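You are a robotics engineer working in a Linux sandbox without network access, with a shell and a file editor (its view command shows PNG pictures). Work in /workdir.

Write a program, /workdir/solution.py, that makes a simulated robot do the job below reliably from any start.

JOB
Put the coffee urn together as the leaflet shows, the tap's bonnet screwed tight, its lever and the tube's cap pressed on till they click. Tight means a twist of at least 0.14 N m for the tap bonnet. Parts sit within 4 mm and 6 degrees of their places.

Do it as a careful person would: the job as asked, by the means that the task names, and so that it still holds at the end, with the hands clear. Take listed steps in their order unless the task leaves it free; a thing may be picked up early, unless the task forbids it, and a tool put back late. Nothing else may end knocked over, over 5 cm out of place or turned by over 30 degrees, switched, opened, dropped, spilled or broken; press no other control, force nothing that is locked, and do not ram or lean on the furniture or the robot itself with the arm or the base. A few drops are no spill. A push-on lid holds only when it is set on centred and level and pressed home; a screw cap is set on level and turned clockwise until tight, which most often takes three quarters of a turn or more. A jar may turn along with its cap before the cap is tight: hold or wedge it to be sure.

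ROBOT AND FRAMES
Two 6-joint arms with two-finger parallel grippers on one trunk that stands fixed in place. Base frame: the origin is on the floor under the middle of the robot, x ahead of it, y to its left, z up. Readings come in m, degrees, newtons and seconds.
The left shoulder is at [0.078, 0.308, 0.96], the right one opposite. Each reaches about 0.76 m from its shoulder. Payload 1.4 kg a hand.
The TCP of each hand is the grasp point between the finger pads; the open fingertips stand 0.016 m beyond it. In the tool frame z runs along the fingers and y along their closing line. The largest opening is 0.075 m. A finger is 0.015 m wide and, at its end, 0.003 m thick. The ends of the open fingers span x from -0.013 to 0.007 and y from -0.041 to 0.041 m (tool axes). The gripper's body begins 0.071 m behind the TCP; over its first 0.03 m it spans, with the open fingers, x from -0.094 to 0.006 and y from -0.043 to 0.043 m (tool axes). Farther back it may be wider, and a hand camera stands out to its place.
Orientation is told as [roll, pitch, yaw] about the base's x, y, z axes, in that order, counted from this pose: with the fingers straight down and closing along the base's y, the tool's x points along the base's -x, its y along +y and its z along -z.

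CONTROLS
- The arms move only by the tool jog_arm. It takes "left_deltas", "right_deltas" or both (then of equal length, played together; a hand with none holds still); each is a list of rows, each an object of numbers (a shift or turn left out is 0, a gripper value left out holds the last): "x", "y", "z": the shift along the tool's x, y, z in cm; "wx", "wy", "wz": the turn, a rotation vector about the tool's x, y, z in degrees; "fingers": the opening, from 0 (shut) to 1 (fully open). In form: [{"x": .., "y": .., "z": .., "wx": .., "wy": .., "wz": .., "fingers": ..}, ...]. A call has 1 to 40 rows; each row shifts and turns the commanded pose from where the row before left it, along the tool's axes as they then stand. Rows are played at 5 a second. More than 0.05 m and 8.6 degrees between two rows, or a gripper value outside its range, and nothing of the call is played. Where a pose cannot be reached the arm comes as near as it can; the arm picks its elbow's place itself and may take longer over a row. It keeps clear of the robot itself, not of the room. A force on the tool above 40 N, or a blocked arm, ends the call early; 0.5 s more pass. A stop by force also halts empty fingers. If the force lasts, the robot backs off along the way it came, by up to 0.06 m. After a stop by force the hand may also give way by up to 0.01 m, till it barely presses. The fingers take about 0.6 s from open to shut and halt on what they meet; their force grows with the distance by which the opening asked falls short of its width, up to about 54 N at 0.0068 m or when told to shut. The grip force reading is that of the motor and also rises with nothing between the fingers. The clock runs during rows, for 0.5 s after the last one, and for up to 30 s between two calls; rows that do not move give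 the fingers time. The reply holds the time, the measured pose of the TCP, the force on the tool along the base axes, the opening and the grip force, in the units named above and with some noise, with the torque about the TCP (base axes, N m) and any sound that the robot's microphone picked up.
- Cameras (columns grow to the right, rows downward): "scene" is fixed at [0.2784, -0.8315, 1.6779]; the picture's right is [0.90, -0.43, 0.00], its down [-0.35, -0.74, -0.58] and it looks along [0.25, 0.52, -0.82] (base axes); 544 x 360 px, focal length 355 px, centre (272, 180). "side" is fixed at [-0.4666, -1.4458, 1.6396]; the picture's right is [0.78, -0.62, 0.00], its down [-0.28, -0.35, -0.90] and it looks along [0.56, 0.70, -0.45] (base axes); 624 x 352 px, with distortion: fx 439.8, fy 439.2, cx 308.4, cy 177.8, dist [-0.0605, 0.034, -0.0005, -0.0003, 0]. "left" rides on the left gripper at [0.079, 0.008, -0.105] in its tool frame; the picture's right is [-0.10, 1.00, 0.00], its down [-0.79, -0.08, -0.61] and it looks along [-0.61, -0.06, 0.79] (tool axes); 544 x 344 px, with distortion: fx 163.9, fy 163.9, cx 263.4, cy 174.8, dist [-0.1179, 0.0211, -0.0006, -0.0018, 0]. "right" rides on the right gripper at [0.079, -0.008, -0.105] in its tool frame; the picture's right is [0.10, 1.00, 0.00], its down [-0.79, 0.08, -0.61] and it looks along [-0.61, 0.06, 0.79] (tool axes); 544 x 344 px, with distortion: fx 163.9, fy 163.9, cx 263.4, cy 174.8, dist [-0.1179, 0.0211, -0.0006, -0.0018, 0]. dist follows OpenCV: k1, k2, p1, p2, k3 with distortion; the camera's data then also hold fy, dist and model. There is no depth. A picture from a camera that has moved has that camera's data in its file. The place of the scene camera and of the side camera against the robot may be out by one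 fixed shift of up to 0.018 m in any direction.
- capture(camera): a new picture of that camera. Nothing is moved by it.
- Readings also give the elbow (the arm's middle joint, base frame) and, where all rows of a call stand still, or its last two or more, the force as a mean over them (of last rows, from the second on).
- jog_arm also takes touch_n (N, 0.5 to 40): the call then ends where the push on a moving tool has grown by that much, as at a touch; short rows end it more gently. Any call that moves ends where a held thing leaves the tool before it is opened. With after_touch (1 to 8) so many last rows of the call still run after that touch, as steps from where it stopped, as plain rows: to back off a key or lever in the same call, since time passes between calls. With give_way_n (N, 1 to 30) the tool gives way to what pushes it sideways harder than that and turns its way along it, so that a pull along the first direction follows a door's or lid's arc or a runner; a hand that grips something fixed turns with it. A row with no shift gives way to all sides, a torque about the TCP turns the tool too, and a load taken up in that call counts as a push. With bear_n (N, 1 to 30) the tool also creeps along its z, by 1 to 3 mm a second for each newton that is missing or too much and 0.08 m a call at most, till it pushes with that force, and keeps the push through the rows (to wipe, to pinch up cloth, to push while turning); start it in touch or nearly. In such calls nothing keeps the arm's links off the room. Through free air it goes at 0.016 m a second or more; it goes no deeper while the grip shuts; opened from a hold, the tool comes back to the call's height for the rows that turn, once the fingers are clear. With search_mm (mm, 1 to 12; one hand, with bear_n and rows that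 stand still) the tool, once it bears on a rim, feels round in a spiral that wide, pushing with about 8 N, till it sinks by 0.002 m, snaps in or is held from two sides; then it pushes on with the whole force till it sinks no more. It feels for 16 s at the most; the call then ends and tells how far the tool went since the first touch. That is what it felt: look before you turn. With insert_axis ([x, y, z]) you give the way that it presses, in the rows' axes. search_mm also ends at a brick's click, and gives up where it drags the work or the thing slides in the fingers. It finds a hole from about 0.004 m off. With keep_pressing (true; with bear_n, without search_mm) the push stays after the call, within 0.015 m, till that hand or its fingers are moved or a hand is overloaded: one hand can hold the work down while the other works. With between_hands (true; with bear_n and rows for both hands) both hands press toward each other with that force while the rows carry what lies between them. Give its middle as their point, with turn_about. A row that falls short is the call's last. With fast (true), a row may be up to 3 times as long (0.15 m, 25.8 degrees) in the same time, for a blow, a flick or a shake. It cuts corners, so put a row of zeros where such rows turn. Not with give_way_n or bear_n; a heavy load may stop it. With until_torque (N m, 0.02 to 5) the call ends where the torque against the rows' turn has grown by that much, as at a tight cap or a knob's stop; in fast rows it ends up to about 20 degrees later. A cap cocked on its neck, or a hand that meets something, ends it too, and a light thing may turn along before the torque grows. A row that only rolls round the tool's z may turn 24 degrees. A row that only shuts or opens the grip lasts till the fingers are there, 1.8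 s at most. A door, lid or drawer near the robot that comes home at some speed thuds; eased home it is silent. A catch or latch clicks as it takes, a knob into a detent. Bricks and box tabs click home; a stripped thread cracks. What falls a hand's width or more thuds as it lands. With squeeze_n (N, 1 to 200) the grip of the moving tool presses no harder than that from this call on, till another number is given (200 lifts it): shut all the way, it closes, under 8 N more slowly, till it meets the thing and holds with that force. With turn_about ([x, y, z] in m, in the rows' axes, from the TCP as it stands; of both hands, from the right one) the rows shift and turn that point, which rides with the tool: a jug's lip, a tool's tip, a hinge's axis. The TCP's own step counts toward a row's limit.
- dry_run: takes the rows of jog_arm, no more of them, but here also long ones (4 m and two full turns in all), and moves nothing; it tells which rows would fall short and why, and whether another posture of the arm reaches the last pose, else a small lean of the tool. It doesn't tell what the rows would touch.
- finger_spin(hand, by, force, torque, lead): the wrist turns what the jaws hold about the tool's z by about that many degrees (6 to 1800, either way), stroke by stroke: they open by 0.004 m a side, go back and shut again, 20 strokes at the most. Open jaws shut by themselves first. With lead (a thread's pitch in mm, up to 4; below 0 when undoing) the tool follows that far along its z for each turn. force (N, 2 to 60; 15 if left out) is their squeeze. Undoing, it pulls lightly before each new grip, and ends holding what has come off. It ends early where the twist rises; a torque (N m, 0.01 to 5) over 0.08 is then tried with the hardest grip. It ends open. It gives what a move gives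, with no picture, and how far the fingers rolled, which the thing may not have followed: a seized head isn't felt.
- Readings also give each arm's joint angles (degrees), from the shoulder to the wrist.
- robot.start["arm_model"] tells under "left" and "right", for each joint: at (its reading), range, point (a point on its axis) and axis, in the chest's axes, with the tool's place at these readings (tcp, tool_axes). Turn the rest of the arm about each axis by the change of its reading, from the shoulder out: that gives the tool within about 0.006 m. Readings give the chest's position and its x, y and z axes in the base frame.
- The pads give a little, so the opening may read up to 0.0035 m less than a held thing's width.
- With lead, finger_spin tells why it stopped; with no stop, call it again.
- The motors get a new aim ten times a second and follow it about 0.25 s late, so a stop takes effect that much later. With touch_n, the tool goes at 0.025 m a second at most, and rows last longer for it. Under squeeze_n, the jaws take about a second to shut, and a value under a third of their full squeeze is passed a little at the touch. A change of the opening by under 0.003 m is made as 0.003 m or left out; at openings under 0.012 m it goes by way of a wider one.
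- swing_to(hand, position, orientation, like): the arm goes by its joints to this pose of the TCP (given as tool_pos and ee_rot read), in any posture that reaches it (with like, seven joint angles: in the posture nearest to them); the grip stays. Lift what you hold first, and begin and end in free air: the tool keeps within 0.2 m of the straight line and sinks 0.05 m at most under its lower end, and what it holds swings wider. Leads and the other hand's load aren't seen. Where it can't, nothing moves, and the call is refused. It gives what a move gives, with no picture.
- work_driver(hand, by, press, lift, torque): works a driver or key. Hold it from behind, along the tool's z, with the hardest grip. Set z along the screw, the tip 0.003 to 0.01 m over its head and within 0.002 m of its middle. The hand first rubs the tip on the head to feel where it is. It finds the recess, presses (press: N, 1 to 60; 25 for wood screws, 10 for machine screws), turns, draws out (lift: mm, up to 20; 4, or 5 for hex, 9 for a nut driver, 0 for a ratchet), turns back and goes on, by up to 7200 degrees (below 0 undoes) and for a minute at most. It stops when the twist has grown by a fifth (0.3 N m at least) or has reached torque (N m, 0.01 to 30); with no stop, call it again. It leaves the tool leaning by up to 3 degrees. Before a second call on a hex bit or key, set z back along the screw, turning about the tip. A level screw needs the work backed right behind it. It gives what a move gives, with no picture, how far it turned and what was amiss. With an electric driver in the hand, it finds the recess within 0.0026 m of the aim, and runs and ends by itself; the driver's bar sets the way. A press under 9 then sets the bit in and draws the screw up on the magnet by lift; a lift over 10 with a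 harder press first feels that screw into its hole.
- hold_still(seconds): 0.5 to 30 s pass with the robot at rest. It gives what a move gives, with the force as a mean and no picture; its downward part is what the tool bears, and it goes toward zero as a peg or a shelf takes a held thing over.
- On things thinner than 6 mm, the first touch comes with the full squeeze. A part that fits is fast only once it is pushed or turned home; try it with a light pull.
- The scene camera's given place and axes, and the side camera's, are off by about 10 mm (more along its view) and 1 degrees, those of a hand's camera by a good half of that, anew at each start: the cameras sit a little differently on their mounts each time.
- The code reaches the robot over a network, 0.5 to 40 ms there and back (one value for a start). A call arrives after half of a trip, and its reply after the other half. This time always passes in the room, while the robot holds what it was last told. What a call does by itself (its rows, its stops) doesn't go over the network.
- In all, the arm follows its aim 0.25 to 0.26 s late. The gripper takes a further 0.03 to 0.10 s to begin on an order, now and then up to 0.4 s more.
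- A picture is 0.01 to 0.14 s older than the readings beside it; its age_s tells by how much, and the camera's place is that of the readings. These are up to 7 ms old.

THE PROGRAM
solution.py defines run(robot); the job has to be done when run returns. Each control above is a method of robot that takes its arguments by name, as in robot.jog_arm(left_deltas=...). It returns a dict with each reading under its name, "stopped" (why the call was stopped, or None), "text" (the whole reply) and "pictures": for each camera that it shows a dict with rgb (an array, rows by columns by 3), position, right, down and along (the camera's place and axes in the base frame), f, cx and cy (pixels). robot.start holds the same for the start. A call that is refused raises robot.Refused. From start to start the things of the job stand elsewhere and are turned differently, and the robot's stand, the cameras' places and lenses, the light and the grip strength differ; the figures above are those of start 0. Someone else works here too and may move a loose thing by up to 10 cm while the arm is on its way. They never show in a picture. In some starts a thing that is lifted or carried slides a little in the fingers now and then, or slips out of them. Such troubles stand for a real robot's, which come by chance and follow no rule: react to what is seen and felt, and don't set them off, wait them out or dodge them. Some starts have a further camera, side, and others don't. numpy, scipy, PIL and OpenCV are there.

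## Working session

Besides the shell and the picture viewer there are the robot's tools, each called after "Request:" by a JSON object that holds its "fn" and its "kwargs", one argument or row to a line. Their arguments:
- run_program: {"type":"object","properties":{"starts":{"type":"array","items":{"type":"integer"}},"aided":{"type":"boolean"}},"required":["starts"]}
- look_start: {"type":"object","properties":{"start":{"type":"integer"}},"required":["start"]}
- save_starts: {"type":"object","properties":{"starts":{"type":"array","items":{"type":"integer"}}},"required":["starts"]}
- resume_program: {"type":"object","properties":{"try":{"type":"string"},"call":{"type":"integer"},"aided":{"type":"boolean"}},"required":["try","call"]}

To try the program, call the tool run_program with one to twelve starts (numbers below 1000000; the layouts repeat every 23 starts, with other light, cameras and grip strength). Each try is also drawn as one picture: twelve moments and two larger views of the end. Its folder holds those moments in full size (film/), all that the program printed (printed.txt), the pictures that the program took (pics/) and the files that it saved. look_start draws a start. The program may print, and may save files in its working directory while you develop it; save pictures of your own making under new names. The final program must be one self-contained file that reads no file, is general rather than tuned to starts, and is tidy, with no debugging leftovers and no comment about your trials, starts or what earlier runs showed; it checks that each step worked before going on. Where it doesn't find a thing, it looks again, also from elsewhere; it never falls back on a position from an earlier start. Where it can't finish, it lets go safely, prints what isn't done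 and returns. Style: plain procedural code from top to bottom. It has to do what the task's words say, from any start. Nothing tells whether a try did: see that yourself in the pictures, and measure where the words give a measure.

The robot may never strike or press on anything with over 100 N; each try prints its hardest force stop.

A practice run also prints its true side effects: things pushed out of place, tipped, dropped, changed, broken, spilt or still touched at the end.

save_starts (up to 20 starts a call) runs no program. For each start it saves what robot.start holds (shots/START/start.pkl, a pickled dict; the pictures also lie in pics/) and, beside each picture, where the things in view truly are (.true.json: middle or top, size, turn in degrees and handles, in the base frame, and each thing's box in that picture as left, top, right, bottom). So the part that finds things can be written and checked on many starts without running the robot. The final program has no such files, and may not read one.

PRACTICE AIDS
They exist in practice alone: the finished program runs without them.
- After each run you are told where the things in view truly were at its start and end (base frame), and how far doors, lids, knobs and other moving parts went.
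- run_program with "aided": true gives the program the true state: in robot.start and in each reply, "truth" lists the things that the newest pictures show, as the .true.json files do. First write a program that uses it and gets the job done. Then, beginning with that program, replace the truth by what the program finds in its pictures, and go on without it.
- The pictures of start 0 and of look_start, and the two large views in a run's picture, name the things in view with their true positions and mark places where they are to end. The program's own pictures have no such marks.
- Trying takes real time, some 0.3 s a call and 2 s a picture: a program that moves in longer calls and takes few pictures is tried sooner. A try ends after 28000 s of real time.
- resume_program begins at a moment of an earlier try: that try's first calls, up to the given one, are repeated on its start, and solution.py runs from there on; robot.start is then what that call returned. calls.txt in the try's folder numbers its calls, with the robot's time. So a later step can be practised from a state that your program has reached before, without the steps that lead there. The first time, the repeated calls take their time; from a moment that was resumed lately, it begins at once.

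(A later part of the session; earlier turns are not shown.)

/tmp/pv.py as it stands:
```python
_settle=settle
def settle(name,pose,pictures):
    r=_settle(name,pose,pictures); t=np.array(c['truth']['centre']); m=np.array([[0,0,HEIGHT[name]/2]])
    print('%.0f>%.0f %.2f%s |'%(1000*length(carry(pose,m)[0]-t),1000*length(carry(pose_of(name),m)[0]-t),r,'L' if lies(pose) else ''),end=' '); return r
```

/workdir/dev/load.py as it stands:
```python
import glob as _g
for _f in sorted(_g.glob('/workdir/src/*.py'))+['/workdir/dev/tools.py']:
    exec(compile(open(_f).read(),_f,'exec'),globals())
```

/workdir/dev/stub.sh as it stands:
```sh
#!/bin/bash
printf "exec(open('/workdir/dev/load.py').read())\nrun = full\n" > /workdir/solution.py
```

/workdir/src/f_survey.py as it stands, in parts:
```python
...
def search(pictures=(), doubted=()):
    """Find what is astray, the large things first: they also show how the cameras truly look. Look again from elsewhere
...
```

```bash
cd /workdir && dev/stub.sh; cat solution.py; cat dev/sm.sh dev/nt.sh | cut -c1-250; sed -n 120,200p dev/tools.py | cut -c1-220
```

```text
exec(open('/workdir/dev/load.py').read())
run = full
#!/bin/bash
# dev/sm.sh RUN : the unusual notes only
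p=${1%/}; [ -d /workdir/runs/$p ] && L=/workdir/runs/$p || L=$(ls -d /workdir/runs/$p*)
exec 2>/dev/null
for d in $L; do echo "== ${d##*/}: $(grep -c lowered $d/notes.txt) lowered, $(grep -c 'URN TILT' $d/notes.txt) tilted looks, moves: $(grep -o '[a-z]*~[0-9.]* [0-9.]*' $d/notes.txt | tr '\n' ',')"
grep -v ' look \| orbit \| final \| TAKEN \| lowered \| aligned \| glided \| LET GO \| pressed True\|SURVEY' $d/notes.txt | sed -E 's/ est in urn//; s/true in urn //; s/stopped in row [0-9]+ \([a-z]+ hand\): /!/; s/the force on the to[^,]*//; s/array
#!/bin/bash
# dev/nt.sh RUN [from to] : notes; without a range the looks are left out
p=${1%/}; f=$(ls -d /workdir/runs/$p*|head -1)/notes.txt
if [ -z "$2" ]; then grep -v ' look \| orbit \| final \| glided ' $f; else awk -v a=$2 -v b=$3 '$1>=a && $1<=b' $f; fi | sed -E 's/ est in urn//; s/true in urn //; s/stopped in row [0-9]+ \([a-z]+ hand\): /!/; s/the force on the to.*//; s/ +/ /g; s/\
def rel(name, to=None):
    "true place of a thing in the urn's true axes (mm)"
    t = TRUTH[name]; U = true_pose(TRUTH[URN]); c = carry(inverse(U), np.array([t['centre']]))[0]
    return '%s true in urn %s z %s tilt %s yaw %.0f' % (name, np.round(1000 * c[:2], 1), np.round(1000 * (np.array(t['foot_top_z']) - TABLE), 1), t.get('tilt'), wrap(t['yaw'] - TRUTH[URN]['yaw']))
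def est(name):
    P = relative(URN, name)[0]; return '%s est in urn %s tilt %.1f' % (name, np.round(1000 * P[:3, 3], 1), np.degrees(np.arccos(min(1, P[2, 2]))))

# ---- step notes
def both(name):
    return (est(name) + ' | ' + rel(name)[len(name) + 1:]) if name in TRUTH and URN in TRUTH and name in POSE else (est(name) if name in POSE and URN in POSE else name)
def state(hand):
    r = NOW['reading']; heard = [l for l in r['text'].split('\n') if l.startswith('heard')]
    return 'F %s w %.1f %s %s' % (r.get(hand + '_ft_force'), 1000 * opening(hand), (r.get('stopped') or '')[:50], heard or '')
def wrap_note(fname, after):
    f = globals()[fname]
    def g(*a, **k):
        held = dict(HELD); r = f(*a, **k)
        try: after(held, r, *a, **k)
        except Exception as e: note('NOTE FAILED', fname, repr(e))
        return r
    globals()[fname] = g
def urn_note():
    return 'urn est %s %.0f' % (POSE[URN][:2, 3], bearing(POSE[URN][:, 0])) + (' true %s %.0f tilt %s' % (true_pose(TRUTH[URN])[:2, 3], wrap(TRUTH[URN]['yaw'] - 90), TRUTH[URN].get('tilt')) if URN in TRUTH else '')
def report(trouble):
    import traceback
    checkpoint(); note('TROUBLE', str(trouble), [f.name for f in traceback.extract_tb(trouble.__traceback__) if f.name != 'g'][2:], [state(h) for h in SIDE],
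                       [(n, TRUTH[n]['centre'], TRUTH[n].get('tilt'), TRUTH[n]['yaw']) for n in ASTRAY if n in TRUTH])
def attempt(step, *arguments):
    try: step(*arguments)
    except (Trouble, ValueError) as trouble:
        print('Setback:', trouble); report(trouble); return False
    return True
if not os.environ.get('KIN'):
    def glided(held, r, hand, goal, *a):
        import inspect
        if any(f.function == 'offer' for f in inspect.stack(0)):
            note('glided', '%.1f %.1f %.1f' % tuple(1000 * turn('z', 90 - bearing(tool_pose(hand)[:, 1]))[:3, :3] @ ((tool_pose(hand) - goal) @ POSE[HELD[hand]])[:3, 3]))
    wrap_note('glide', glided)
    wrap_note('take', lambda held, r, hand, name, hold: note('TAKEN', hand, 'pitch %.0f' % np.degrees(np.arccos(-hold[2, 2])), both(name), state(hand)))
    wrap_note('lower', lambda held, r, hand, goal: note('lowered', 'left %.1f' % (1000 * (tool_pose(hand) - goal)[2, 3]), both(HELD[hand]) if hand in HELD else '', state(hand)))
    _lower = lower
    def lower(hand, goal):
        n = HELD.get(hand)
        if n in TRUTH and URN in TRUTH and 'truth' in NOW['reading'] and off_seat(n)[0] < 15:
            # the middle of the part against the seat's axis, in the hand's heading: estimated and true
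            U = true_pose(TRUTH[URN]); back = turn('z', 90 - bearing(tool_pose(hand)[:, 1]))[:2, :2]
            axis = np.array(TRUTH[PLUNGER]['centre']) if n in ON_TAP[1:] else np.array(TRUTH[GLASS]['centre']) if n == CAP else (U @ SEATS[n][0])[:3, 3]
            mid = carry(pose_of(n), np.array([[0, 0, SKINS[n][:, 2].max() / 2]]))[0]
            note('aligned', n, 'up %.0f' % off_seat(n)[1], 'est %.1f %.1f' % tuple(1000 * back @ (mid - (pose_of(URN) @ SEATS[n][0])[:3, 3])[:2]), 'true %.1f %.1f' % tuple(1000 * back @ (np.array(TRUTH[n]['centre']) - ax
        _lower(hand, goal)
    wrap_note('let_go', lambda held, r, hand, carrier: note('LET GO', both(held[hand])))
    wrap_note('seated', lambda held, r, name: note('SEATED', r, np.round(off_seat(name), 1), both(name)))
    wrap_note('haul', lambda held, r, hand, hold, width, path: note('HAULED', hand, width, 'planned', path[-1][:2, 3], '%.0f' % bearing(path[-1][:, 0]), urn_note()))
    wrap_note('press_home', lambda held, r, hand, *a: note('pressed', r, both(HELD[hand]), state(hand)))
    wrap_note('orbit', lambda held, r, hand, name, deg, *a, **k: note('orbit %.0f went %.0f' % (deg, r[0]), r[1], both(name), reading(hand, 'torque')) if deg < 0 else None)
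    wrap_note('stroke_lid_near', lambda held, r: note('DRAWN', r, both(LID)))
    _find = find
    def find(name, pictures):
        old = pose_of(name) if name in POSE else None; _find(name, pictures)
        if 'table' in NOW: note('FIND', name, None if old is None else old[:2, 3], '->', (pose_of(name)[:3, 3], round(bearing(pose_of(name)[:, 0]))) if sure(name) else None, 'true', (true_pose(TRUTH[name])[:3, 3], round(
    _settle = settle
    def settle(name, pose, pictures):
        r = _settle(name, pose, pictures); P = POSE[name]
        VERB.setdefault('cand', []).append('%.2f(%.3f %.3f %.3f t%.0f b%.0f)' % (r, *carry(P, np.array([[0, 0, SKINS[name][:, 2].max() / 2]]))[0], np.degrees(np.arccos(min(1, P[2, 2]))), bearing(P[:, 2]))); return r
    _recover = recover
    def recover(name, pictures):
        checkpoint(); VERB['cand'] = []; t0 = time.time(); _recover(name, pictures); c = VERB['cand']; t = TRUTH.get(name)
        note('RECOVER', name, sure(name), c[-1] if sure(name) else '', 'others', sorted(set(c))[::-1][:3], 'true', t and (t['centre'], t.get('tilt'), t['yaw']), '%.0fs' % (time.time() - t0))
    wrap_note('put_in', lambda held, r, hand: checkpoint())
    wrap_note('bring_urn_near', lambda held, r, *a: checkpoint())
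    wrap_note('survey', lambda held, r: (note('SURVEY', urn_note(), [n for n in SHAPES if n not in POSE]), checkpoint()))
def go_on():
    troubles = 0
    while parts_left() and troubles < 6:
        try: next_step()
        except Trouble as trouble: troubles += 1; report(trouble)
    note('END', parts_left())
    for n in SEATS: note('  final', both(n))
def replay(run, ck, n):
    "offline: the filter of a checkpoint, with the picture of call n"
    d = pickle.load(open(sorted(glob.glob(f'/workdir/runs/{run}*/data.pkl'))[0], 'rb')); restore(run, ck)
```

Request:
{"fn": "run_program", "kwargs": {
  "starts": [144,152],
  "aided": true
}}

```text
start 144: the program ran to its end; ended at 840 s after 612 calls; force stops 0; side effects: none; picture: runs/064_start144/film.png
truly, at the start (base frame, m): coffee urn middle [0.701, -0.04, 0.87], turned -166.0 degrees; tap plunger middle [0.44, 0.278, 0.789], turned -99.0 degrees; tap spring middle [0.432, 0.223, 0.77], turned -99.0 degrees; sight tube middle [0.414, 0.11, 0.831], turned -99.0 degrees; pump stem middle [0.447, -0.232, 0.835], turned -171.0 degrees; coffee basket middle [0.626, -0.325, 0.775], turned -179.0 degrees; spreader plate middle [0.467, -0.529, 0.748], turned 26.0 degrees; urn lid middle [0.666, 0.293, 0.764], turned -86.0 degrees; tap bonnet middle [0.475, -0.133, 0.749], turned -70.0 degrees; tap lever middle [0.423, 0.166, 0.788], turned -99.0 degrees; tube cap middle [0.418, -0.043, 0.752], turned 118.0 degrees; tap parts board middle [0.427, 0.194, 0.756], turned -99.0 degrees
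truly, at the end (base frame, m): coffee urn middle [0.556, 0.012, 0.87], turned 176.0 degrees; tap plunger middle [0.563, 0.134, 0.845], turned -115.0 degrees; sight tube middle [0.459, 0.046, 0.91], turned -104.0 degrees; pump stem middle [0.553, -0.031, 0.885], turned -155.0 degrees; coffee basket middle [0.552, -0.031, 0.937], turned -152.0 degrees; spreader plate middle [0.552, -0.03, 0.972], turned 71.0 degrees; urn lid middle [0.553, -0.029, 1.015], turned -110.0 degrees; tap bonnet middle [0.564, 0.134, 0.851], turned -95.0 degrees; tap lever middle [0.563, 0.134, 0.887], turned -5.0 degrees; tube cap middle [0.459, 0.047, 0.99], turned 135.0 degrees
Setback: the right hand was stopped: stopped in row 4 (right hand): the held thing left the tool; the commanded pose is now the measured one
Setback: the spreader plate has slipped out of the right hand
The urn is put together.

start 152: the program ran to its end; ended at 1008 s after 713 calls; force stops 0; side effects: none; picture: runs/064_start152/film.png
truly, at the start (base frame, m): coffee urn middle [0.745, 0.12, 0.87], turned 10.0 degrees; tap plunger middle [0.482, 0.38, 0.789], turned -90.0 degrees; tap spring middle [0.482, 0.325, 0.77], turned -90.0 degrees; sight tube middle [0.483, 0.21, 0.831], turned -90.0 degrees; pump stem middle [0.477, -0.176, 0.835], turned -147.0 degrees; coffee basket middle [0.676, -0.229, 0.775], turned -71.0 degrees; spreader plate middle [0.452, -0.347, 0.748], turned -86.0 degrees; urn lid middle [0.738, 0.436, 0.764], turned -30.0 degrees; tap bonnet middle [0.451, 0.107, 0.749], turned 116.0 degrees; tap lever middle [0.483, 0.267, 0.788], turned -90.0 degrees; tube cap middle [0.421, 0.032, 0.752], turned -72.0 degrees; tap parts board middle [0.482, 0.295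, 0.756], turned -90.0 degrees
truly, at the end (base frame, m): coffee urn middle [0.474, -0.017, 0.87], turned -81.0 degrees; tap plunger middle [0.354, -0.037, 0.845], turned -92.0 degrees; sight tube middle [0.463, -0.12, 0.91], turned -102.0 degrees; pump stem middle [0.516, -0.01, 0.885], turned -129.0 degrees; coffee basket middle [0.516, -0.01, 0.937], turned -42.0 degrees; spreader plate middle [0.516, -0.01, 0.972], turned -47.0 degrees; urn lid middle [0.516, -0.008, 1.015], turned -68.0 degrees; tap bonnet middle [0.354, -0.037, 0.851], turned 120.0 degrees; tap lever middle [0.354, -0.037, 0.887], turned -82.0 degrees; tube cap middle [0.463, -0.119, 0.99], turned -67.0 degrees
Setback: the coffee urn is not where it was
Setback: the coffee urn is not where it was
The urn is put together.
```

```bash
cd /workdir && cp /tmp/cand_062.py solution.py; W=200 dev/sm.sh 064 | cut -c1-260 | head -30; cat dev/pv.py | cut -c1-200; ls runs/063_start152/pics/*.png | sed 's/.*\///; s/.png//' | sort -n | awk -F_ '$1>425 && $1<520' | tr '\n' ' '
```

```text
== 064_start144: 15 lowered, 0 tilted looks, moves: bonnet~0.82 0.84,urn~0.79 0.93,urn~0.64 0.69,basket~0.82 0.83,urn~0.69 0.74,urn~0.63 0.69,
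59 107s FIND urn [0.649 -0.131] -> (([0.646, -0.130, 0.739]), 118) true (([0.639, -0.124, 0.74 ]), 119, 0)
59 107s HAULED right 0.012 planned [0.646 -0.136] 118 urn est [0.646 -0.130] 118 true [0.639 -0.124] 119 tilt 0
94 162s FIND urn [0.598 0.013] -> (([0.605, -0.038, 0.739]), 115) true (([0.598, -0.034, 0.74 ]), 116, 0)
94 162s HAULED left 0.030 planned [0.594 -0.008] 112 urn est [0.605 -0.038] 115 true [0.598 -0.034] 116 tilt 0
131 222s FIND urn [0.556 -0.013] -> (([0.562, -0.033 , 0.739]), 86) true (([0.553, -0.029, 0.74 ]), 86, 0)
131 222s HAULED right 0.012 planned [0.566 -0.026] 91 urn est [0.562 -0.033 ] 86 true [0.553 -0.029] 86 tilt 0
418 599s SEATED False [228.2 -48.9 0.4] stem [-208.8 92. 1.1] tilt 0.4 | [-209.2 91.7] z [0. 190.] tilt 0 yaw 13
447 634s SEATED False [303.6 -160.5 0.2] basket [-288.9 -93.6 1.5] tilt 0.2 | [-289.5 -93.3] z [0. 70.] tilt 0 yaw 5
485 676s SEATED False [506.7 -222.2 0.2] spreader plate [-504. 57.2 1.8] tilt 0.2 | [-504.1 51. ] z [0. 16.] tilt 0 yaw -150
495 690s TROUBLE the right hand was stopped: !the held thing left the tool; the commanded pose is now the measured one ['fetch', 'take', 'glide'] ['F [-0.9, 0.4, -0.7] w 27.7 stopped in row 4 (right h
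497 692s TROUBLE the spreader plate has slipped out of the right hand ['check_hold'] ['F [0.1, -0.3, 0.0] w 27.7 ', 'F [1.7, -0.9, -1.7] w 47.5 '] [('spreader plate', [0.464, -0.529, 0.748], 0, 25.0)]
528 747s RECOVER spreader plate True 0.97(0.466 -0.530 0.748 t0 b37) others ['0.97(0.469 -0.529 0.748 t0 b36)', '0.97(0.468 -0.532 0.748 t0 b40)', '0.97(0.467 -0.531 0.748 t0 b34)'] true ([0.464, -0.5
528 747s SEATED False [506.1 -222.5 0.2] spreader plate [-502.9 60.5 1.5] tilt 0.2 | [-504.3 54. ] z [0. 16.] tilt 0 yaw -151
576 796s SEATED False [342. -250.7 0.4] urn lid [329.2 -94.9 0.3] tilt 0.4 | [329.8 -90.1] z [0. 48.] tilt 0 yaw 98
610 831s SEATED True [1.5 0. 0.2] urn lid [-0.3 1.5 251. ] tilt 0.2 | [0.7 0.1] z [251. 299.] tilt 0 yaw 74
612 840s END [] real 1275
== 064_start152: 20 lowered, 0 tilted looks, moves: urn~0.71 0.78,urn~0.72 0.78,urn~0.77 0.84,urn~0.63 0.73,bonnet~0.81 0.86,lever~0.80 0.90,urn~0.61 0.73,urn~0.75 0.89,urn~0.92 0.92,urn~0.61 0.82,urn~0.84 0.91,cap~0.81 0.92,urn~0.95 0.94,urn~0.80 0.84,urn~0.9
82 139s TROUBLE the urn is not where it was ['bring_urn_near', 'move_urn', 'haul', 'approach', 'expect', 'lose'] ['F [-0.4, -0.5, -1.3] w 44.9 ', 'F [0.8, 0.7, 1.0] w 28.9 '] [('urn', [0.745, 0.12, 0.
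103 171s FIND urn [0.734 0.150] -> (([0.734, 0.151, 0.739]), -81) true (([0.737, 0.161, 0.74 ]), -80, 0)
140 228s FIND urn [0.693 0.171] -> (([0.689, 0.167, 0.739]), -100) true (([0.692, 0.177, 0.74 ]), -99, 0)
140 228s HAULED left 0.012 planned [0.686 0.170] -99 urn est [0.689 0.167] -100 true [0.692 0.177] -99 tilt 0
174 281s FIND urn [0.682 0.053] -> (([0.677 , 0.122, 0.739]), -107) true (([0.680, 0.132, 0.74 ]), -106, 0)
174 281s HAULED right 0.030 planned [0.585 0.001] -144 urn est [0.677 0.122] -107 true [0.680 0.132] -106 tilt 0
179 293s TROUBLE the urn is not where it was ['bring_urn_near', 'move_urn', 'haul', 'approach', 'expect', 'lose'] ['F [0.7, 0.3, 1.2] w 13.7 ', 'F [2.5, 0.3, 0.5] w 46.4 '] [('urn', [0.669, 0.092, 0.8
200 323s FIND urn [0.677 0.122] -> (([0.677, 0.122, 0.739]), -107) true (([0.680, 0.132, 0.74 ]), -106, 0)
235 378s FIND urn [0.612 0.009] -> (([0.637, 0.041, 0.739]), -124) true (([0.640, 0.050, 0.74 ]), -123, 0)
235 378s HAULED right 0.030 planned [0.598 0.004] -131 urn est [0.637 0.041] -124 true [0.640 0.050] -123 tilt 0
272 435s FIND urn [0.512 -0.026] -> (([0.512, -0.017 , 0.74 ]), -172) true (([0.516, -0.009, 0.74 ]), -171, 0)
272 435s HAULED right 0.030 planned [0.493 -0.017] -174 urn est [0.512 -0.017 ] -172 true [0.516 -0.009] -171 tilt 0
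# python3 dev/pv.py RUN "a:b" "(x0,y0,x1,y1)" cols scale [cam]: crops of the program's own pictures (turned upright)
import sys,glob,os,numpy as np,cv2
sys.path.insert(0,'/workdir/dev'); import mont as M
run=sorted(glob.glob('/workdir/runs/'+sys.argv[1]+'*'))[0]; want=set(eval('np.r_[%s]'%sys.argv[2]).tolist()); x0,y0,x1,y1=eval(sys.argv[3]); ims=[];L=[]
for f in sorted(glob.glob(run+'/pics/*.png')):
    b=os.path.basename(f)[:-4]; n,c=b.split('_')
    if int(n) in want and (len(sys.argv)<7 or c==sys.argv[6]):
        im=cv2.imread(f)[...,::-1]; im=im[::-1,::-1] if c in('left','right') else im
        ims.append(((im[y0:y1,x0:x1]/255.)**.7*255).astype(np.uint8)); L.append(b)
M.mont(ims,'/workdir/pics/a.png',int(sys.argv[4]),float(sys.argv[5]),L)
429_left 437_left 440_left 441_right 445_right 448_right 453_right 455_right 457_right 459_right 461_right 466_right 468_right 470_right 472_right 475_right 479_left 480_right 484_left 486_left 491_left 493_left 497_left 499_left 501_left 507_left 
```

```bash
cd /workdir && ls runs/063_start152/pics/*.png | sed 's/.*\///; s/.png//' | sort -n | awk -F_ '$1>505 && $1<760' | tr '\n' ' '; python3 dev/pv.py 063_start152 "491:530,600:640" "(100,40,450,344)" 5 1.0 2>&1 | tail -1
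```

```text
507_left 520_left 522_left 524_left 530_left 542_left 544_left 546_left 552_left 564_left 566_left 568_left 574_left 585_left 587_left 589_left 595_left 606_left 608_left 610_left 616_left 620_left 626_left 630_left 631_right 637_left 639_left 644_left 648_left 650_left 652_left 654_left 660_left 662_left 664_left 666_left 673_left 675_left 677_left 679_left 685_left 696_left 699_left 700_right 704_right 706_right 711_right 714_right 716_right 718_right 724_right 726_right 728_right 730_right 736_right 739_right 742_left 743_right 747_right 749_right 754_right 758_left 759_right 
```

View /workdir/pics/a.png

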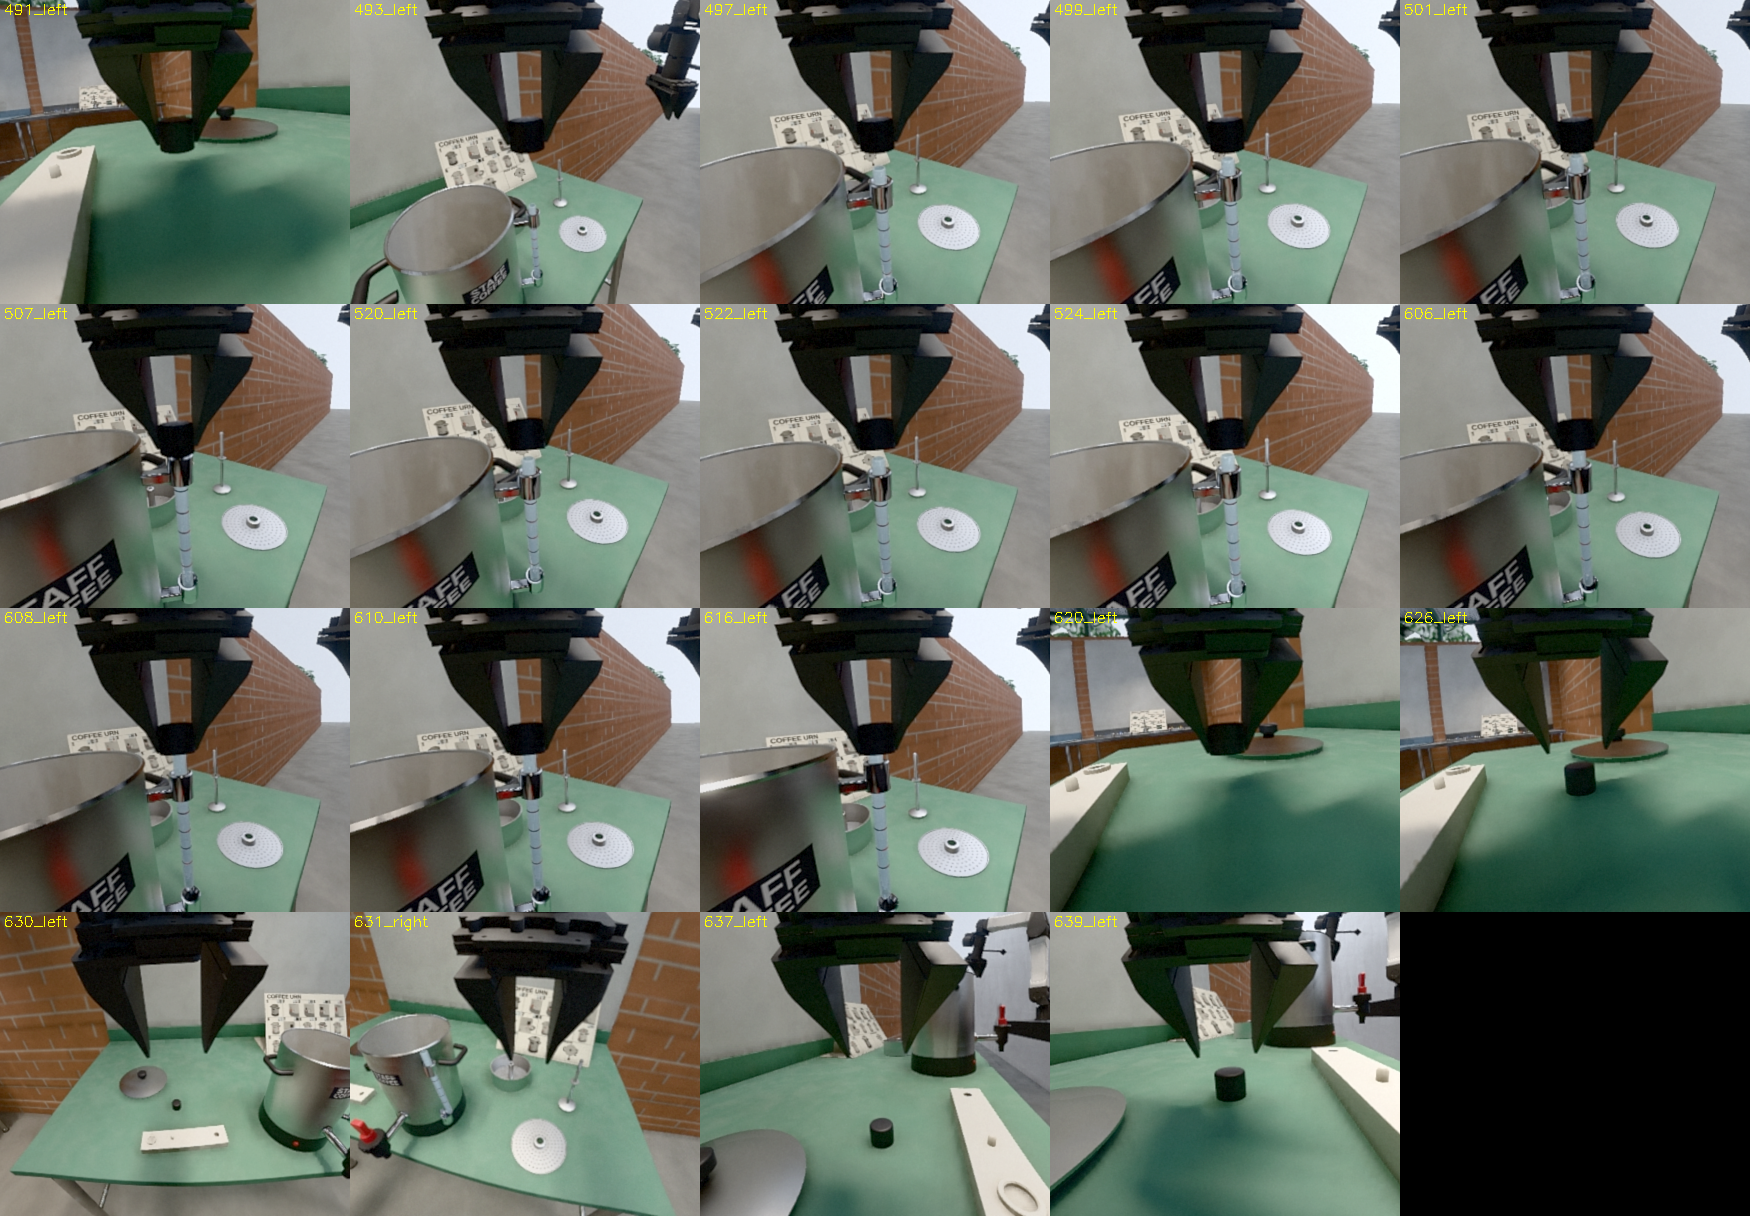

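```bash
cd /workdir && grep " aligned " runs/064_start152/notes.txt | cut -c1-130; python3 dev/pv.py 063_start152 "758:776" "(100,40,450,344)" 5 1.0 2>&1 | tail -1
```

```text
294 470s aligned tap plunger up 29 est -0.4 -0.1 true 0.6 1.3 tilt 1 pitch 29
325 506s aligned tap spring up 30 est 0.4 -0.3 true 0.0 0.0 tilt 0 pitch 35
356 544s aligned tap bonnet up 23 est -0.0 0.1 true -1.0 -0.0 tilt 0 pitch 30
439 689s aligned tap lever up 5 est -0.1 -0.5 true 0.7 0.7 tilt 0 pitch 53
474 731s aligned sight tube up 156 est -0.8 -1.0 true -1.2 0.7 tilt 0 pitch 55
476 733s aligned sight tube up 120 est -1.5 0.8 true -0.2 0.3 tilt 0 pitch 55
478 737s aligned sight tube up 74 est -0.4 0.1 true 0.7 0.0 tilt 0 pitch 56
480 740s aligned sight tube up 30 est -0.6 -0.1 true -0.2 0.3 tilt 0 pitch 56
512 778s aligned tube cap up 15 est -1.2 0.4 true 2.0 0.9 tilt 2 pitch 46
524 788s aligned tube cap up 17 est -1.9 0.5 true -5.3 -2.4 tilt 2 pitch 46
545 809s aligned tube cap up 11 est 1.1 -0.6 true 1.6 -1.3 tilt 2 pitch 46
557 819s aligned tube cap up 13 est -0.3 1.5 true -1.7 2.7 tilt 3 pitch 46
595 869s aligned pump stem up 7 est -0.4 -1.1 true -1.4 0.2 tilt 0 pitch 35
630 910s aligned coffee basket up 73 est -0.2 -1.0 true 0.8 0.1 tilt 0 pitch 45
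633 912s aligned coffee basket up 36 est 0.5 -0.2 true 0.8 0.1 tilt 0 pitch 45
668 954s aligned spreader plate up 11 est -0.0 -0.2 true 2.2 0.5 tilt 0 pitch 35
704 995s aligned urn lid up 5 est -0.7 -0.9 true -1.0 1.1 tilt 0 pitch 56
```

View /workdir/pics/a.png

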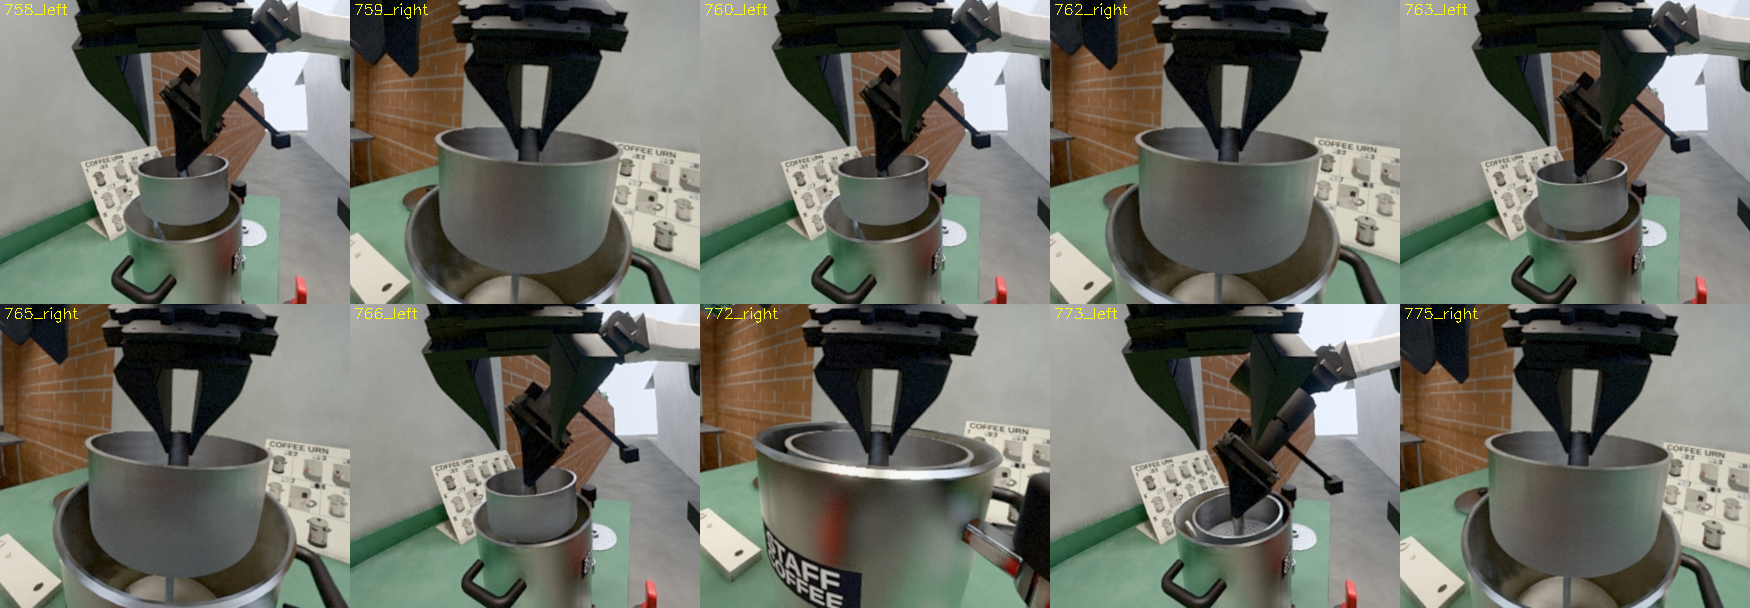

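```bash
cd /workdir && W=230 dev/nt.sh 064_start152 498 570 | cut -c1-230; grep -h -A1 "lowered.*basket" runs/05[6-9]*/notes.txt runs/06*/notes.txt | grep -o " look [a-z]* [!]*basket[^ ]* [0-9./]*" | awk '{print $3,$4}' | sort | head -30 | tr '\n' ';'
```

```text
500 763s look left cap 1.00/36/1 urn 0.87/85/0 board 1.00/68/1 !basket 0.53/19/0 lid 0.88/67/0 | held err [-0.3 8.8 -0.3] tilt est 0.4 true 0
500 763s TAKEN left pitch 45 tube cap [-127.6 -401.7 33.1] tilt 0.4 | [-127.2 -402.5] z [32. 57.] tilt 0 yaw 39 F [1.4, 0.2, -2.0] w 28.9 
503 770s look left urn 0.80/91/1 tube 0.86/59/0 cap 1.00/37/1 stem 0.88/59/0 plate 1.00/59/1 | held err [4.7 7.5 0.1] tilt est 3.9 true 5
505 772s look left cap 1.00/37/0 urn~0.92 0.92/62/3 tube 0.98/60/0 stem 0.94/79/3 basket 0.82/11/1 plate 1.00/74/0 | held err [5.7 9.4 -0.1] tilt est 0.3 true 2
506 774s glided 0.5 -0.5 -0.5
507 774s look left cap 1.00/37/0 urn 0.87/67/1 tube 0.94/64/0 stem 0.96/79/0 basket 0.88/17/0 plate 1.00/76/0 | held err [6.6 8.8 0.2] tilt est 0.5 true 2
508 775s glided -0.3 1.2 -1.2
509 775s look left cap 1.00/37/0 urn~0.61 0.82/77/2 tube 0.87/67/0 stem 0.92/79/6 basket 0.71/21/1 plate 0.96/76/2 | held err [5.8 7.6 -0.6] tilt est 0.3 true 2
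510 776s glided 0.6 -0.7 0.8
511 777s glided 0.1 0.2 -1.5
512 778s glided -0.8 0.4 0.6
512 778s aligned tube cap up 15 est -1.2 0.4 true 2.0 0.9 tilt 2 pitch 46
514 780s lowered left 2.0 tube cap [71.6 100.2 247.1] tilt 0.2 | [68. 101.2] z [246. 272.] tilt 2 yaw 10 F [0.4, -0.9, 4.6] w 28.9 
515 780s look left cap 0.81/37/0 urn~0.84 0.91/82/4 !tube 0.39/212/12 stem 0.91/79/2 basket 0.96/26/1 plate 0.97/78/1 | held err [6.3 8.7 0.8] tilt est 0.3 true 2
517 783s look left cap 1.00/37/0 urn 0.91/69/2 !tube 0.88/57/25 stem 0.96/79/0 basket 1.00/9/0 plate 1.00/75/0 | held err [5.8 8.5 0.4] tilt est 0.2 true 2
518 784s glided -0.8 -0.2 -2.6
519 784s look left cap 0.95/37/0 urn 0.91/70/2 !tube 0.72/69/34 stem 0.96/79/1 basket 0.93/14/1 plate 1.00/74/1 | held err [5.7 8.1 -0.1] tilt est 0.7 true 1
520 785s glided -0.0 -0.0 -0.4
521 785s look left cap 0.97/37/0 urn 0.80/70/1 !tube 0.75/69/32 stem 0.95/79/1 basket 0.94/16/0 plate 0.99/75/0 | held err [5.9 9.1 0.6] tilt est 0.1 true 2
522 786s glided 0.8 -0.7 2.6
523 787s glided -0.7 0.4 -2.9
524 788s glided 0.0 0.6 2.5
524 788s aligned tube cap up 17 est -1.9 0.5 true -5.3 -2.4 tilt 2 pitch 46
527 792s lowered left 1.2 tube cap [70.7 99.6 246.3] tilt 0.7 | [74.3 96.1] z [245. 271.] tilt 2 yaw 7 F [0.6, -1.9, 2.4] w 28.9 
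528 792s look left cap 0.73/37/0 urn 0.88/77/1 !tube 0.15/213/14 stem 0.93/73/2 basket 0.91/22/0 plate 0.96/77/0 | held err [6.1 8.9 0.7] tilt est 0.6 true 2
536 801s pressed False tube cap [61.4 106.1 245.4] tilt 3.0 | [66.2 102.5] z [246. 274.] tilt 5 yaw 9 F [-2.1, 0.3, 3.6] w 28.9 !the arm was blocked; 
538 803s look left cap 0.94/35/0 urn 0.76/70/0 !tube 0.42/189/3 stem 0.93/71/2 basket 1.00/14/1 plate 1.00/74/0 | held err [5.6 8. 0.5] tilt est 2.9 true 0
539 804s glided -1.6 1.7 -1.8
540 804s look left cap~0.81 0.92/36/0{fw 0.0 up -1.5 sw 0.2} urn 0.89/65/1 tube 0.81/69/3 stem 0.89/79/2 basket 0.86/14/0 plate 1.00/74/0 | held err [6.2 8.3 0.3] tilt est 1.1 true 2
541 805s glided -1.1 0.0 1.2
542 805s look left cap 0.89/36/0 urn~0.95 0.94/65/1 tube 0.92/65/1 stem 0.73/79/7 basket 0.94/16/1 plate 0.97/75/1 | held err [6.4 10.1 0.7] tilt est 0.1 true 3
543 806s glided 1.2 -0.4 0.1
544 807s glided 0.5 0.3 0.2
545 809s glided -0.1 -0.6 -2.5
545 809s aligned tube cap up 11 est 1.1 -0.6 true 1.6 -1.3 tilt 2 pitch 46
547 811s lowered left 1.9 tube cap [69.7 101.5 247. ] tilt 0.5 | [69.3 103. ] z [246. 273.] tilt 3 yaw 14 F [-1.9, 1.1, 0.7] w 28.5 
548 811s look left cap 0.86/37/0 urn~0.80 0.84/82/2 !tube 0.40/209/8 stem 0.92/79/2 basket 0.97/29/2 plate 0.97/78/1 | held err [6.2 9. 0.8] tilt est 0.5 true 3
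550 813s look left cap 0.92/37/0 urn 0.90/72/1 tube 0.84/57/13 stem 0.94/79/1 basket 0.92/13/0 plate 0.99/75/0 | held err [5.8 9.3 0.8] tilt est 0.2 true 3
551 814s glided -2.1 0.5 -1.1
552 814s look left cap 0.92/37/0 urn 0.92/65/4 tube 0.74/68/6 stem 0.95/79/1 basket 0.92/13/0 plate 1.00/74/0 | held err [5.9 8.5 -0.1] tilt est 0.6 true 2
553 815s glided 1.1 0.4 1.3
554 815s look left cap 1.00/37/0 urn~0.97 0.94/62/3 tube 0.88/65/1 stem 0.96/79/0 basket 0.86/14/0 plate 0.99/75/1 | held err [6.3 8.8 1.4] tilt est 0.4 true 3
555 816s glided -0.7 0.4 -2.1
556 817s glided 0.1 0.0 1.6
557 819s glided 0.1 0.0 -1.3
557 819s aligned tube cap up 13 est -0.3 1.5 true -1.7 2.7 tilt 3 pitch 46
559 821s lowered left 0.9 tube cap [69.9 99.3 245.9] tilt 0.2 | [68.5 98. ] z [244. 271.] tilt 3 yaw 14 F [-0.3, 1.1, -0.3] w 28.5 !
560 821s look left cap 0.78/37/0 urn 0.84/76/3 !tube 0.36/214/1 stem 0.95/79/2 basket 0.88/26/0 plate 1.00/77/0 | held err [6.1 9.6 1.5] tilt est 0.3 true 3
568 830s pressed True tube cap [70.4 99.1 236.3] tilt 1.4 | [69.6 98.9] z [238. 263.] tilt 1 yaw 14 F [-1.4, 1.5, 7.1] w 28.5 
570 834s LET GO tube cap [70.4 99.1 236.3] tilt 1.4 | [68.7 99. ] z [238. 263.] tilt 0 yaw 14
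basket 0.81/84/1;basket 0.81/85/1;basket 0.82/83/1;basket 0.82/84/0;basket 0.82/85/8;basket 0.82/85/9;basket 0.83/82/0;basket 0.84/81/1;basket 0.84/83/0;basket 0.85/81/1;basket 0.86/86/0;basket 0.89/81/1;basket 0.90/10/0;basket 0.90/86/1;basket 0.91/82/0;basket 0.93/81/2;basket 0.95/81/7;basket 0.95/82/1;basket 1.00/10/0;basket 1.00/10/0;basket 1.00/10/0;basket 1.00/10/1;basket 1.00/11/0;basket 1.00/12/0;basket 1.00/14/0;basket 1.00/14/0;basket 1.00/18/0;basket 1.00/21/0;basket 1.00/24/0;basket 1.00/24/1;
```

```bash
cd /workdir && cat src/c_state.py | cut -c1-190
```

```text
# ---------------------------------------------------------------- what the program knows
#
# One Kalman filter holds the poses of the things together with the errors of the arms and the cameras. Every
# picture corrects both, so the arms grow more exact as they work.

NOW = {}      # the robot, its newest readings and joint angles, the filter's covariance
POSE = {}     # name -> pose in the axes of what carries it
ON = {}       # name -> the thing or hand that carries it; None for the room
BENT = {}     # "<hand> joints", "<hand> sag" -> six joint errors in degrees
HELD = {}     # hand -> thing
ASTRAY = set()  # the things that are not where POSE has them
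DROPPED = set()  # the things that have slipped out of a hand, and may have turned over
SLOTS = list(SHAPES) + ["scene camera"] + [f"{hand} {part}" for hand in SIDE for part in ("base", "joints", "sag", "drift", "camera")]
SLOT = {name: slice(6 * k, 6 * k + 6) for k, name in enumerate(SLOTS)}


class Trouble(Exception):
    """A step did not work."""


def doubt(across, up, tilt, spin, pose=np.eye(4)):
    """The covariance of a pose from its standard deviations in mm and degrees."""
    axes = np.kron(np.eye(2), pose[:3, :3])
    return axes.T @ np.diag(np.r_[np.array([across, across, up]) / 1000, np.radians([tilt, tilt, spin])] ** 2) @ axes


DRIFT = doubt(0.8, 0.8, 0.15, 0.15)


def set_doubt(name, covariance):
    NOW["doubt"][SLOT[name], :] = NOW["doubt"][:, SLOT[name]] = 0
    NOW["doubt"][SLOT[name], SLOT[name]] = covariance


def add_doubt(name, covariance):
    NOW["doubt"][SLOT[name], SLOT[name]] += covariance


def believe(name, pose, covariance, on=None):
    POSE[name], ON[name] = pose, on
    set_doubt(name, covariance)


def keep_beliefs():
    return dict(POSE), dict(ON), dict(BENT), dict(NOW, doubt=NOW["doubt"].copy())


def restore_beliefs(kept):
    for store, content in zip((POSE, ON, BENT, NOW), kept):
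        store.clear()
        store.update(content)


def doubt_the_arm(hand):
    """Know nothing of this arm's errors."""
    POSE[f"{hand} base"], POSE[f"{hand} drift"] = shift(*shoulder(hand)), np.eye(4)
    BENT[f"{hand} joints"], BENT[f"{hand} sag"] = np.zeros(6), np.zeros(6)
    set_doubt(f"{hand} base", doubt(7, 4, 0.8, 0.3))
    set_doubt(f"{hand} joints", np.diag(np.square([0.7, 0.8, 0.8, 2.5, 2.5, 3.5])))
    set_doubt(f"{hand} sag", np.eye(6) * 0.5 ** 2)
    set_doubt(f"{hand} drift", DRIFT)


def call(control, **arguments):
    try:
        reply = getattr(NOW["robot"], control)(**arguments)
    except NOW["robot"].Refused as refusal:
        raise Trouble(f"{control} was refused: {refusal}")
    if "left_tool_pos" in reply:
        take_readings(reply)
    NOW["clicks"] += any(line.startswith("heard") and ("snap" in line or "click" in line) for line in reply["text"].splitlines())
    return reply


def take_readings(reply):
    NOW["reading"] = reply
    for hand in SIDE:
        q = joints_for(hand, read_tool(hand))
        set_angles(hand, q if q[2] > 30 else np.delete(reading(hand, "joint angles"), 2))


def set_angles(hand, q):
    """The arm stands at q now. What was learnt of its local error fades with the way it has come."""
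    keep, slot = np.exp(-length(q - NOW.get(hand, q)) / 40), SLOT[f"{hand} drift"]
    POSE[f"{hand} drift"] = nudge(keep * apart(np.eye(4), POSE[f"{hand} drift"]))
    NOW["doubt"][slot, :] *= keep
    NOW["doubt"][:, slot] *= keep
    add_doubt(f"{hand} drift", (1 - keep ** 2) * DRIFT)
    NOW[hand] = q


def reading(hand, name):
    return np.array(NOW["reading"][f"{hand}_{name}"], float)


def read_tool(hand):
    roll, pitch, yaw = reading(hand, "ee_rot")
    return shift(*reading(hand, "tool_pos")) @ turn("z", yaw) @ turn("y", pitch) @ turn("x", roll) @ turn("y", 180)


def angles(hand):
    return NOW[hand]


def opening(hand):
    return float(reading(hand, "gripper_width"))


def levers(q):
    """How the six sag figures bend the six joints at angles q."""
    a = np.radians(q)
    upper, fore, wrist = np.sin(a[..., 1]), np.sin(a[..., 1] + a[..., 2]), np.sin(a[..., 1] + a[..., 2] + a[..., 3])
    matrix = np.zeros(a.shape + (6,))
    for k, (joint, lever) in enumerate([(1, upper), (1, fore), (2, fore), (2, wrist), (3, wrist), (4, np.cos(a[..., 4]))]):
        matrix[..., joint, k] = lever
    return matrix


def true_tool(hand, q):
    """Where the tool truly is when the joints read q."""
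    bent = q + BENT[f"{hand} joints"] + levers(q) @ BENT[f"{hand} sag"]
    return POSE[f"{hand} base"] @ shift(*-shoulder(hand)) @ links(hand, bent)[3] @ POSE[f"{hand} drift"]


def tool_pose(hand):
    return true_tool(hand, angles(hand))


def aim(hand, tool):
    """The joint readings at which the tool truly has this pose (one or many); nan where it is too far."""
    q = joints_for(hand, shift(*shoulder(hand)) @ inverse(POSE[f"{hand} base"]) @ tool @ inverse(POSE[f"{hand} drift"])) - BENT[f"{hand} joints"]
    return q - levers(q) @ BENT[f"{hand} sag"]


def as_read(hand, tool):
    """The pose to command so that the tool truly gets this one."""
    q = aim(hand, tool)
    return links(hand, q)[3] if np.isfinite(q).all() else tool @ inverse(tool_pose(hand)) @ read_tool(hand)


def pose_of(name):
    if name is None:
        return np.eye(4)
    return tool_pose(name) if name in SIDE else pose_of(ON[name]) @ POSE[name]


def sure(name):
    return name is None or name in SIDE or name in POSE and name not in ASTRAY and sure(ON[name])


def adjoint(pose):
    matrix = np.kron(np.eye(2), pose[:3, :3])
    matrix[:3, 3:] = np.cross(pose[:3, 3], pose[:3, :3].T).T
    return matrix


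def influence(name):
    """How the errors in the filter move this thing, camera or tool, in its own axes."""
    matrix = np.zeros((6, 6 * len(SLOTS)))
    if name in SIDE:
        q, tool = angles(name), tool_pose(name)
        by_joint = apart(tool, true_tool(name, q + 0.01 * np.eye(6))).T / 0.01
        matrix[:, SLOT[f"{name} base"]] = adjoint(inverse(tool) @ POSE[f"{name} base"])
        matrix[:, SLOT[f"{name} joints"]], matrix[:, SLOT[f"{name} sag"]] = by_joint, by_joint @ levers(q)
        matrix[:, SLOT[f"{name} drift"]] = np.eye(6)
    elif name is not None:
        matrix = adjoint(inverse(POSE[name])) @ influence(ON[name])
        matrix[:, SLOT[name]] += np.eye(6)
    return matrix


def relative(origin, name):
    """The pose of one against the other, and how the errors in the filter move it."""
    pose = inverse(pose_of(origin)) @ pose_of(name)
    return pose, influence(name) - adjoint(inverse(pose)) @ influence(origin)


def hand_over(name, carrier):
    """From now on the thing moves with this hand or thing."""
    change = np.eye(6 * len(SLOTS))
    POSE[name], change[SLOT[name]] = relative(carrier, name)
    ON[name], NOW["doubt"] = carrier, change @ NOW["doubt"] @ change.T


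def correct(origin, name, measured, weight, ahead=0.0):
    """Take in a measurement of one against the other, given as a pose and a small step ahead of it.
    The weight is the inverse of its covariance and may be singular."""
    done = np.zeros(6 * len(SLOTS))
    for _ in range(3):
        pose, matrix = relative(origin, name)
        gain = NOW["doubt"] @ matrix.T @ np.linalg.solve(weight @ matrix @ NOW["doubt"] @ matrix.T + np.eye(6), weight)
        step = gain @ (matrix @ done - apart(measured, pose) + ahead) - done
        done += step
        for key in POSE:
            POSE[key] = POSE[key] @ nudge(step[SLOT[key]])
        for key in BENT:
            BENT[key] = BENT[key] + step[SLOT[key]]
    NOW["doubt"] -= gain @ matrix @ NOW["doubt"]
    NOW["doubt"] = (NOW["doubt"] + NOW["doubt"].T) / 2


def camera_place(picture):
    pose = shift(*picture["position"])
    pose[:3, :3] = Rotation.from_matrix(np.c_[picture["right"], picture["down"], picture["along"]]).as_matrix()
    return pose


def begin(robot):
    for store in (NOW, POSE, ON, BENT, HELD, ASTRAY, DROPPED):
        store.clear()
    NOW.update(robot=robot, clicks=0, doubt=np.zeros((6 * len(SLOTS),) * 2))
    for hand in SIDE:
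        doubt_the_arm(hand)
    take_readings(robot.start)
    pictures = robot.start["pictures"]
    for hand in SIDE:
        believe(f"{hand} camera", inverse(read_tool(hand)) @ camera_place(pictures[hand]), doubt(4, 5, 0.6, 0.6), hand)
    believe("scene camera", camera_place(pictures["scene"]), doubt(13, 18, 1, 1))
```

```bash
cd /workdir && grep -n "p.update(cam" dev/tools.py | cut -c230-500; cat > dev/al.py <<'E'
import glob,re,numpy as np,collections
D=collections.defaultdict(list)
for f in sorted(glob.glob('/workdir/runs/0[4-9]*/notes.txt')):
    moved=False; first=True; n=0
    for l in open(f):
        if ' TAKEN ' in l: moved=False; first=True
        if ' look ' in l and 'urn~' in l: moved=True
        m=re.search(r'aligned (.*) up (\S+) est (\S+) (\S+) true (\S+) (\S+)',l)
        if m and first:
            e=np.array(m.groups()[2:],float); D[m[1],moved].append(np.r_[e[2:]-e[:2],e[2:]]); first=False
for k in sorted(D):
    a=np.array(D[k]); r=np.hypot(a[:,0],a[:,1]); t=np.hypot(a[:,2],a[:,3])
    print(k,len(a),'bias',np.median(a[:,:2],0).round(1),'err 50/90/max',np.percentile(r,[50,90,100]).round(1),'true off 50/90',np.percentile(t,[50,90]).round(1))
E
python3 dev/al.py | cut -c1-160
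```

```text
=dict(BENT), pose={a: b.copy() for a, b in POSE.items()})
('coffee basket', False) 41 bias [-0.4 -0.3] err 50/90/max [1.  1.7 2.2] true off 50/90 [1.4 2.1]
('coffee basket', True) 34 bias [-0.1 -0.1] err 50/90/max [1.3 2.1 3.3] true off 50/90 [1.3 8.2]
('pump stem', False) 44 bias [0.6 0.6] err 50/90/max [  1.3   2.6 257.4] true off 50/90 [1.3 2.7]
('pump stem', True) 24 bias [0.2 0.3] err 50/90/max [1.5 2.3 3.2] true off 50/90 [1.  1.6]
('sight tube', False) 56 bias [0.6 0.1] err 50/90/max [1.2 2.5 3.4] true off 50/90 [1.2 2.2]
('sight tube', True) 13 bias [0.6 1.4] err 50/90/max [1.7 2.6 3.1] true off 50/90 [1.4 2.3]
('spreader plate', False) 42 bias [2.2 0. ] err 50/90/max [2.4 3.2 3.7] true off 50/90 [1.9 3.2]
('spreader plate', True) 20 bias [ 1.8 -0.2] err 50/90/max [2.2 3.1 4.9] true off 50/90 [1.7 2.8]
('tap bonnet', False) 40 bias [-0.4 -0.4] err 50/90/max [  1.7   2.5 416.3] true off 50/90 [1.4 3.1]
('tap bonnet', True) 27 bias [-1.3 -0.3] err 50/90/max [  1.9 142.1 312. ] true off 50/90 [  2.1 143.1]
('tap lever', False) 40 bias [-0.1 -0.4] err 50/90/max [  1.3 415.  481.7] true off 50/90 [  1.4 414.3]
('tap lever', True) 34 bias [-0.  -0.4] err 50/90/max [  1.4 309.  483.1] true off 50/90 [  1.2 307.8]
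('tap plunger', False) 41 bias [-0.4  0.5] err 50/90/max [1.1 2.1 3.1] true off 50/90 [1.2 2.3]
('tap plunger', True) 21 bias [-1.1  0.1] err 50/90/max [1.4 2.6 3.6] true off 50/90 [1.7 2.4]
('tap spring', False) 47 bias [ 0.2 -0.1] err 50/90/max [  1.    2.1 416.4] true off 50/90 [1.1 4.7]
('tap spring', True) 17 bias [-0.1  0. ] err 50/90/max [1.  1.9 2.4] true off 50/90 [1.  1.7]
('tube cap', False) 54 bias [ 0.3 -1. ] err 50/90/max [  1.7 206.8 447.6] true off 50/90 [  2.  205.5]
('tube cap', True) 14 bias [ 0.9 -1. ] err 50/90/max [2.1 3.3 3.5] true off 50/90 [1.4 2.7]
('urn lid', False) 52 bias [0.  0.3] err 50/90/max [  1.1   2.1 303.4] true off 50/90 [1.1 2.4]
('urn lid', True) 12 bias [0.2 0.1] err 50/90/max [1.2 3.8 5.6] true off 50/90 [1.3 3.9]
```

```bash
cd /workdir && python3 dev/pv.py 063_start152 "765:850" "(100,100,450,344)" 6 0.8 right 2>&1 | tail -1
```

```text
(no output)
```

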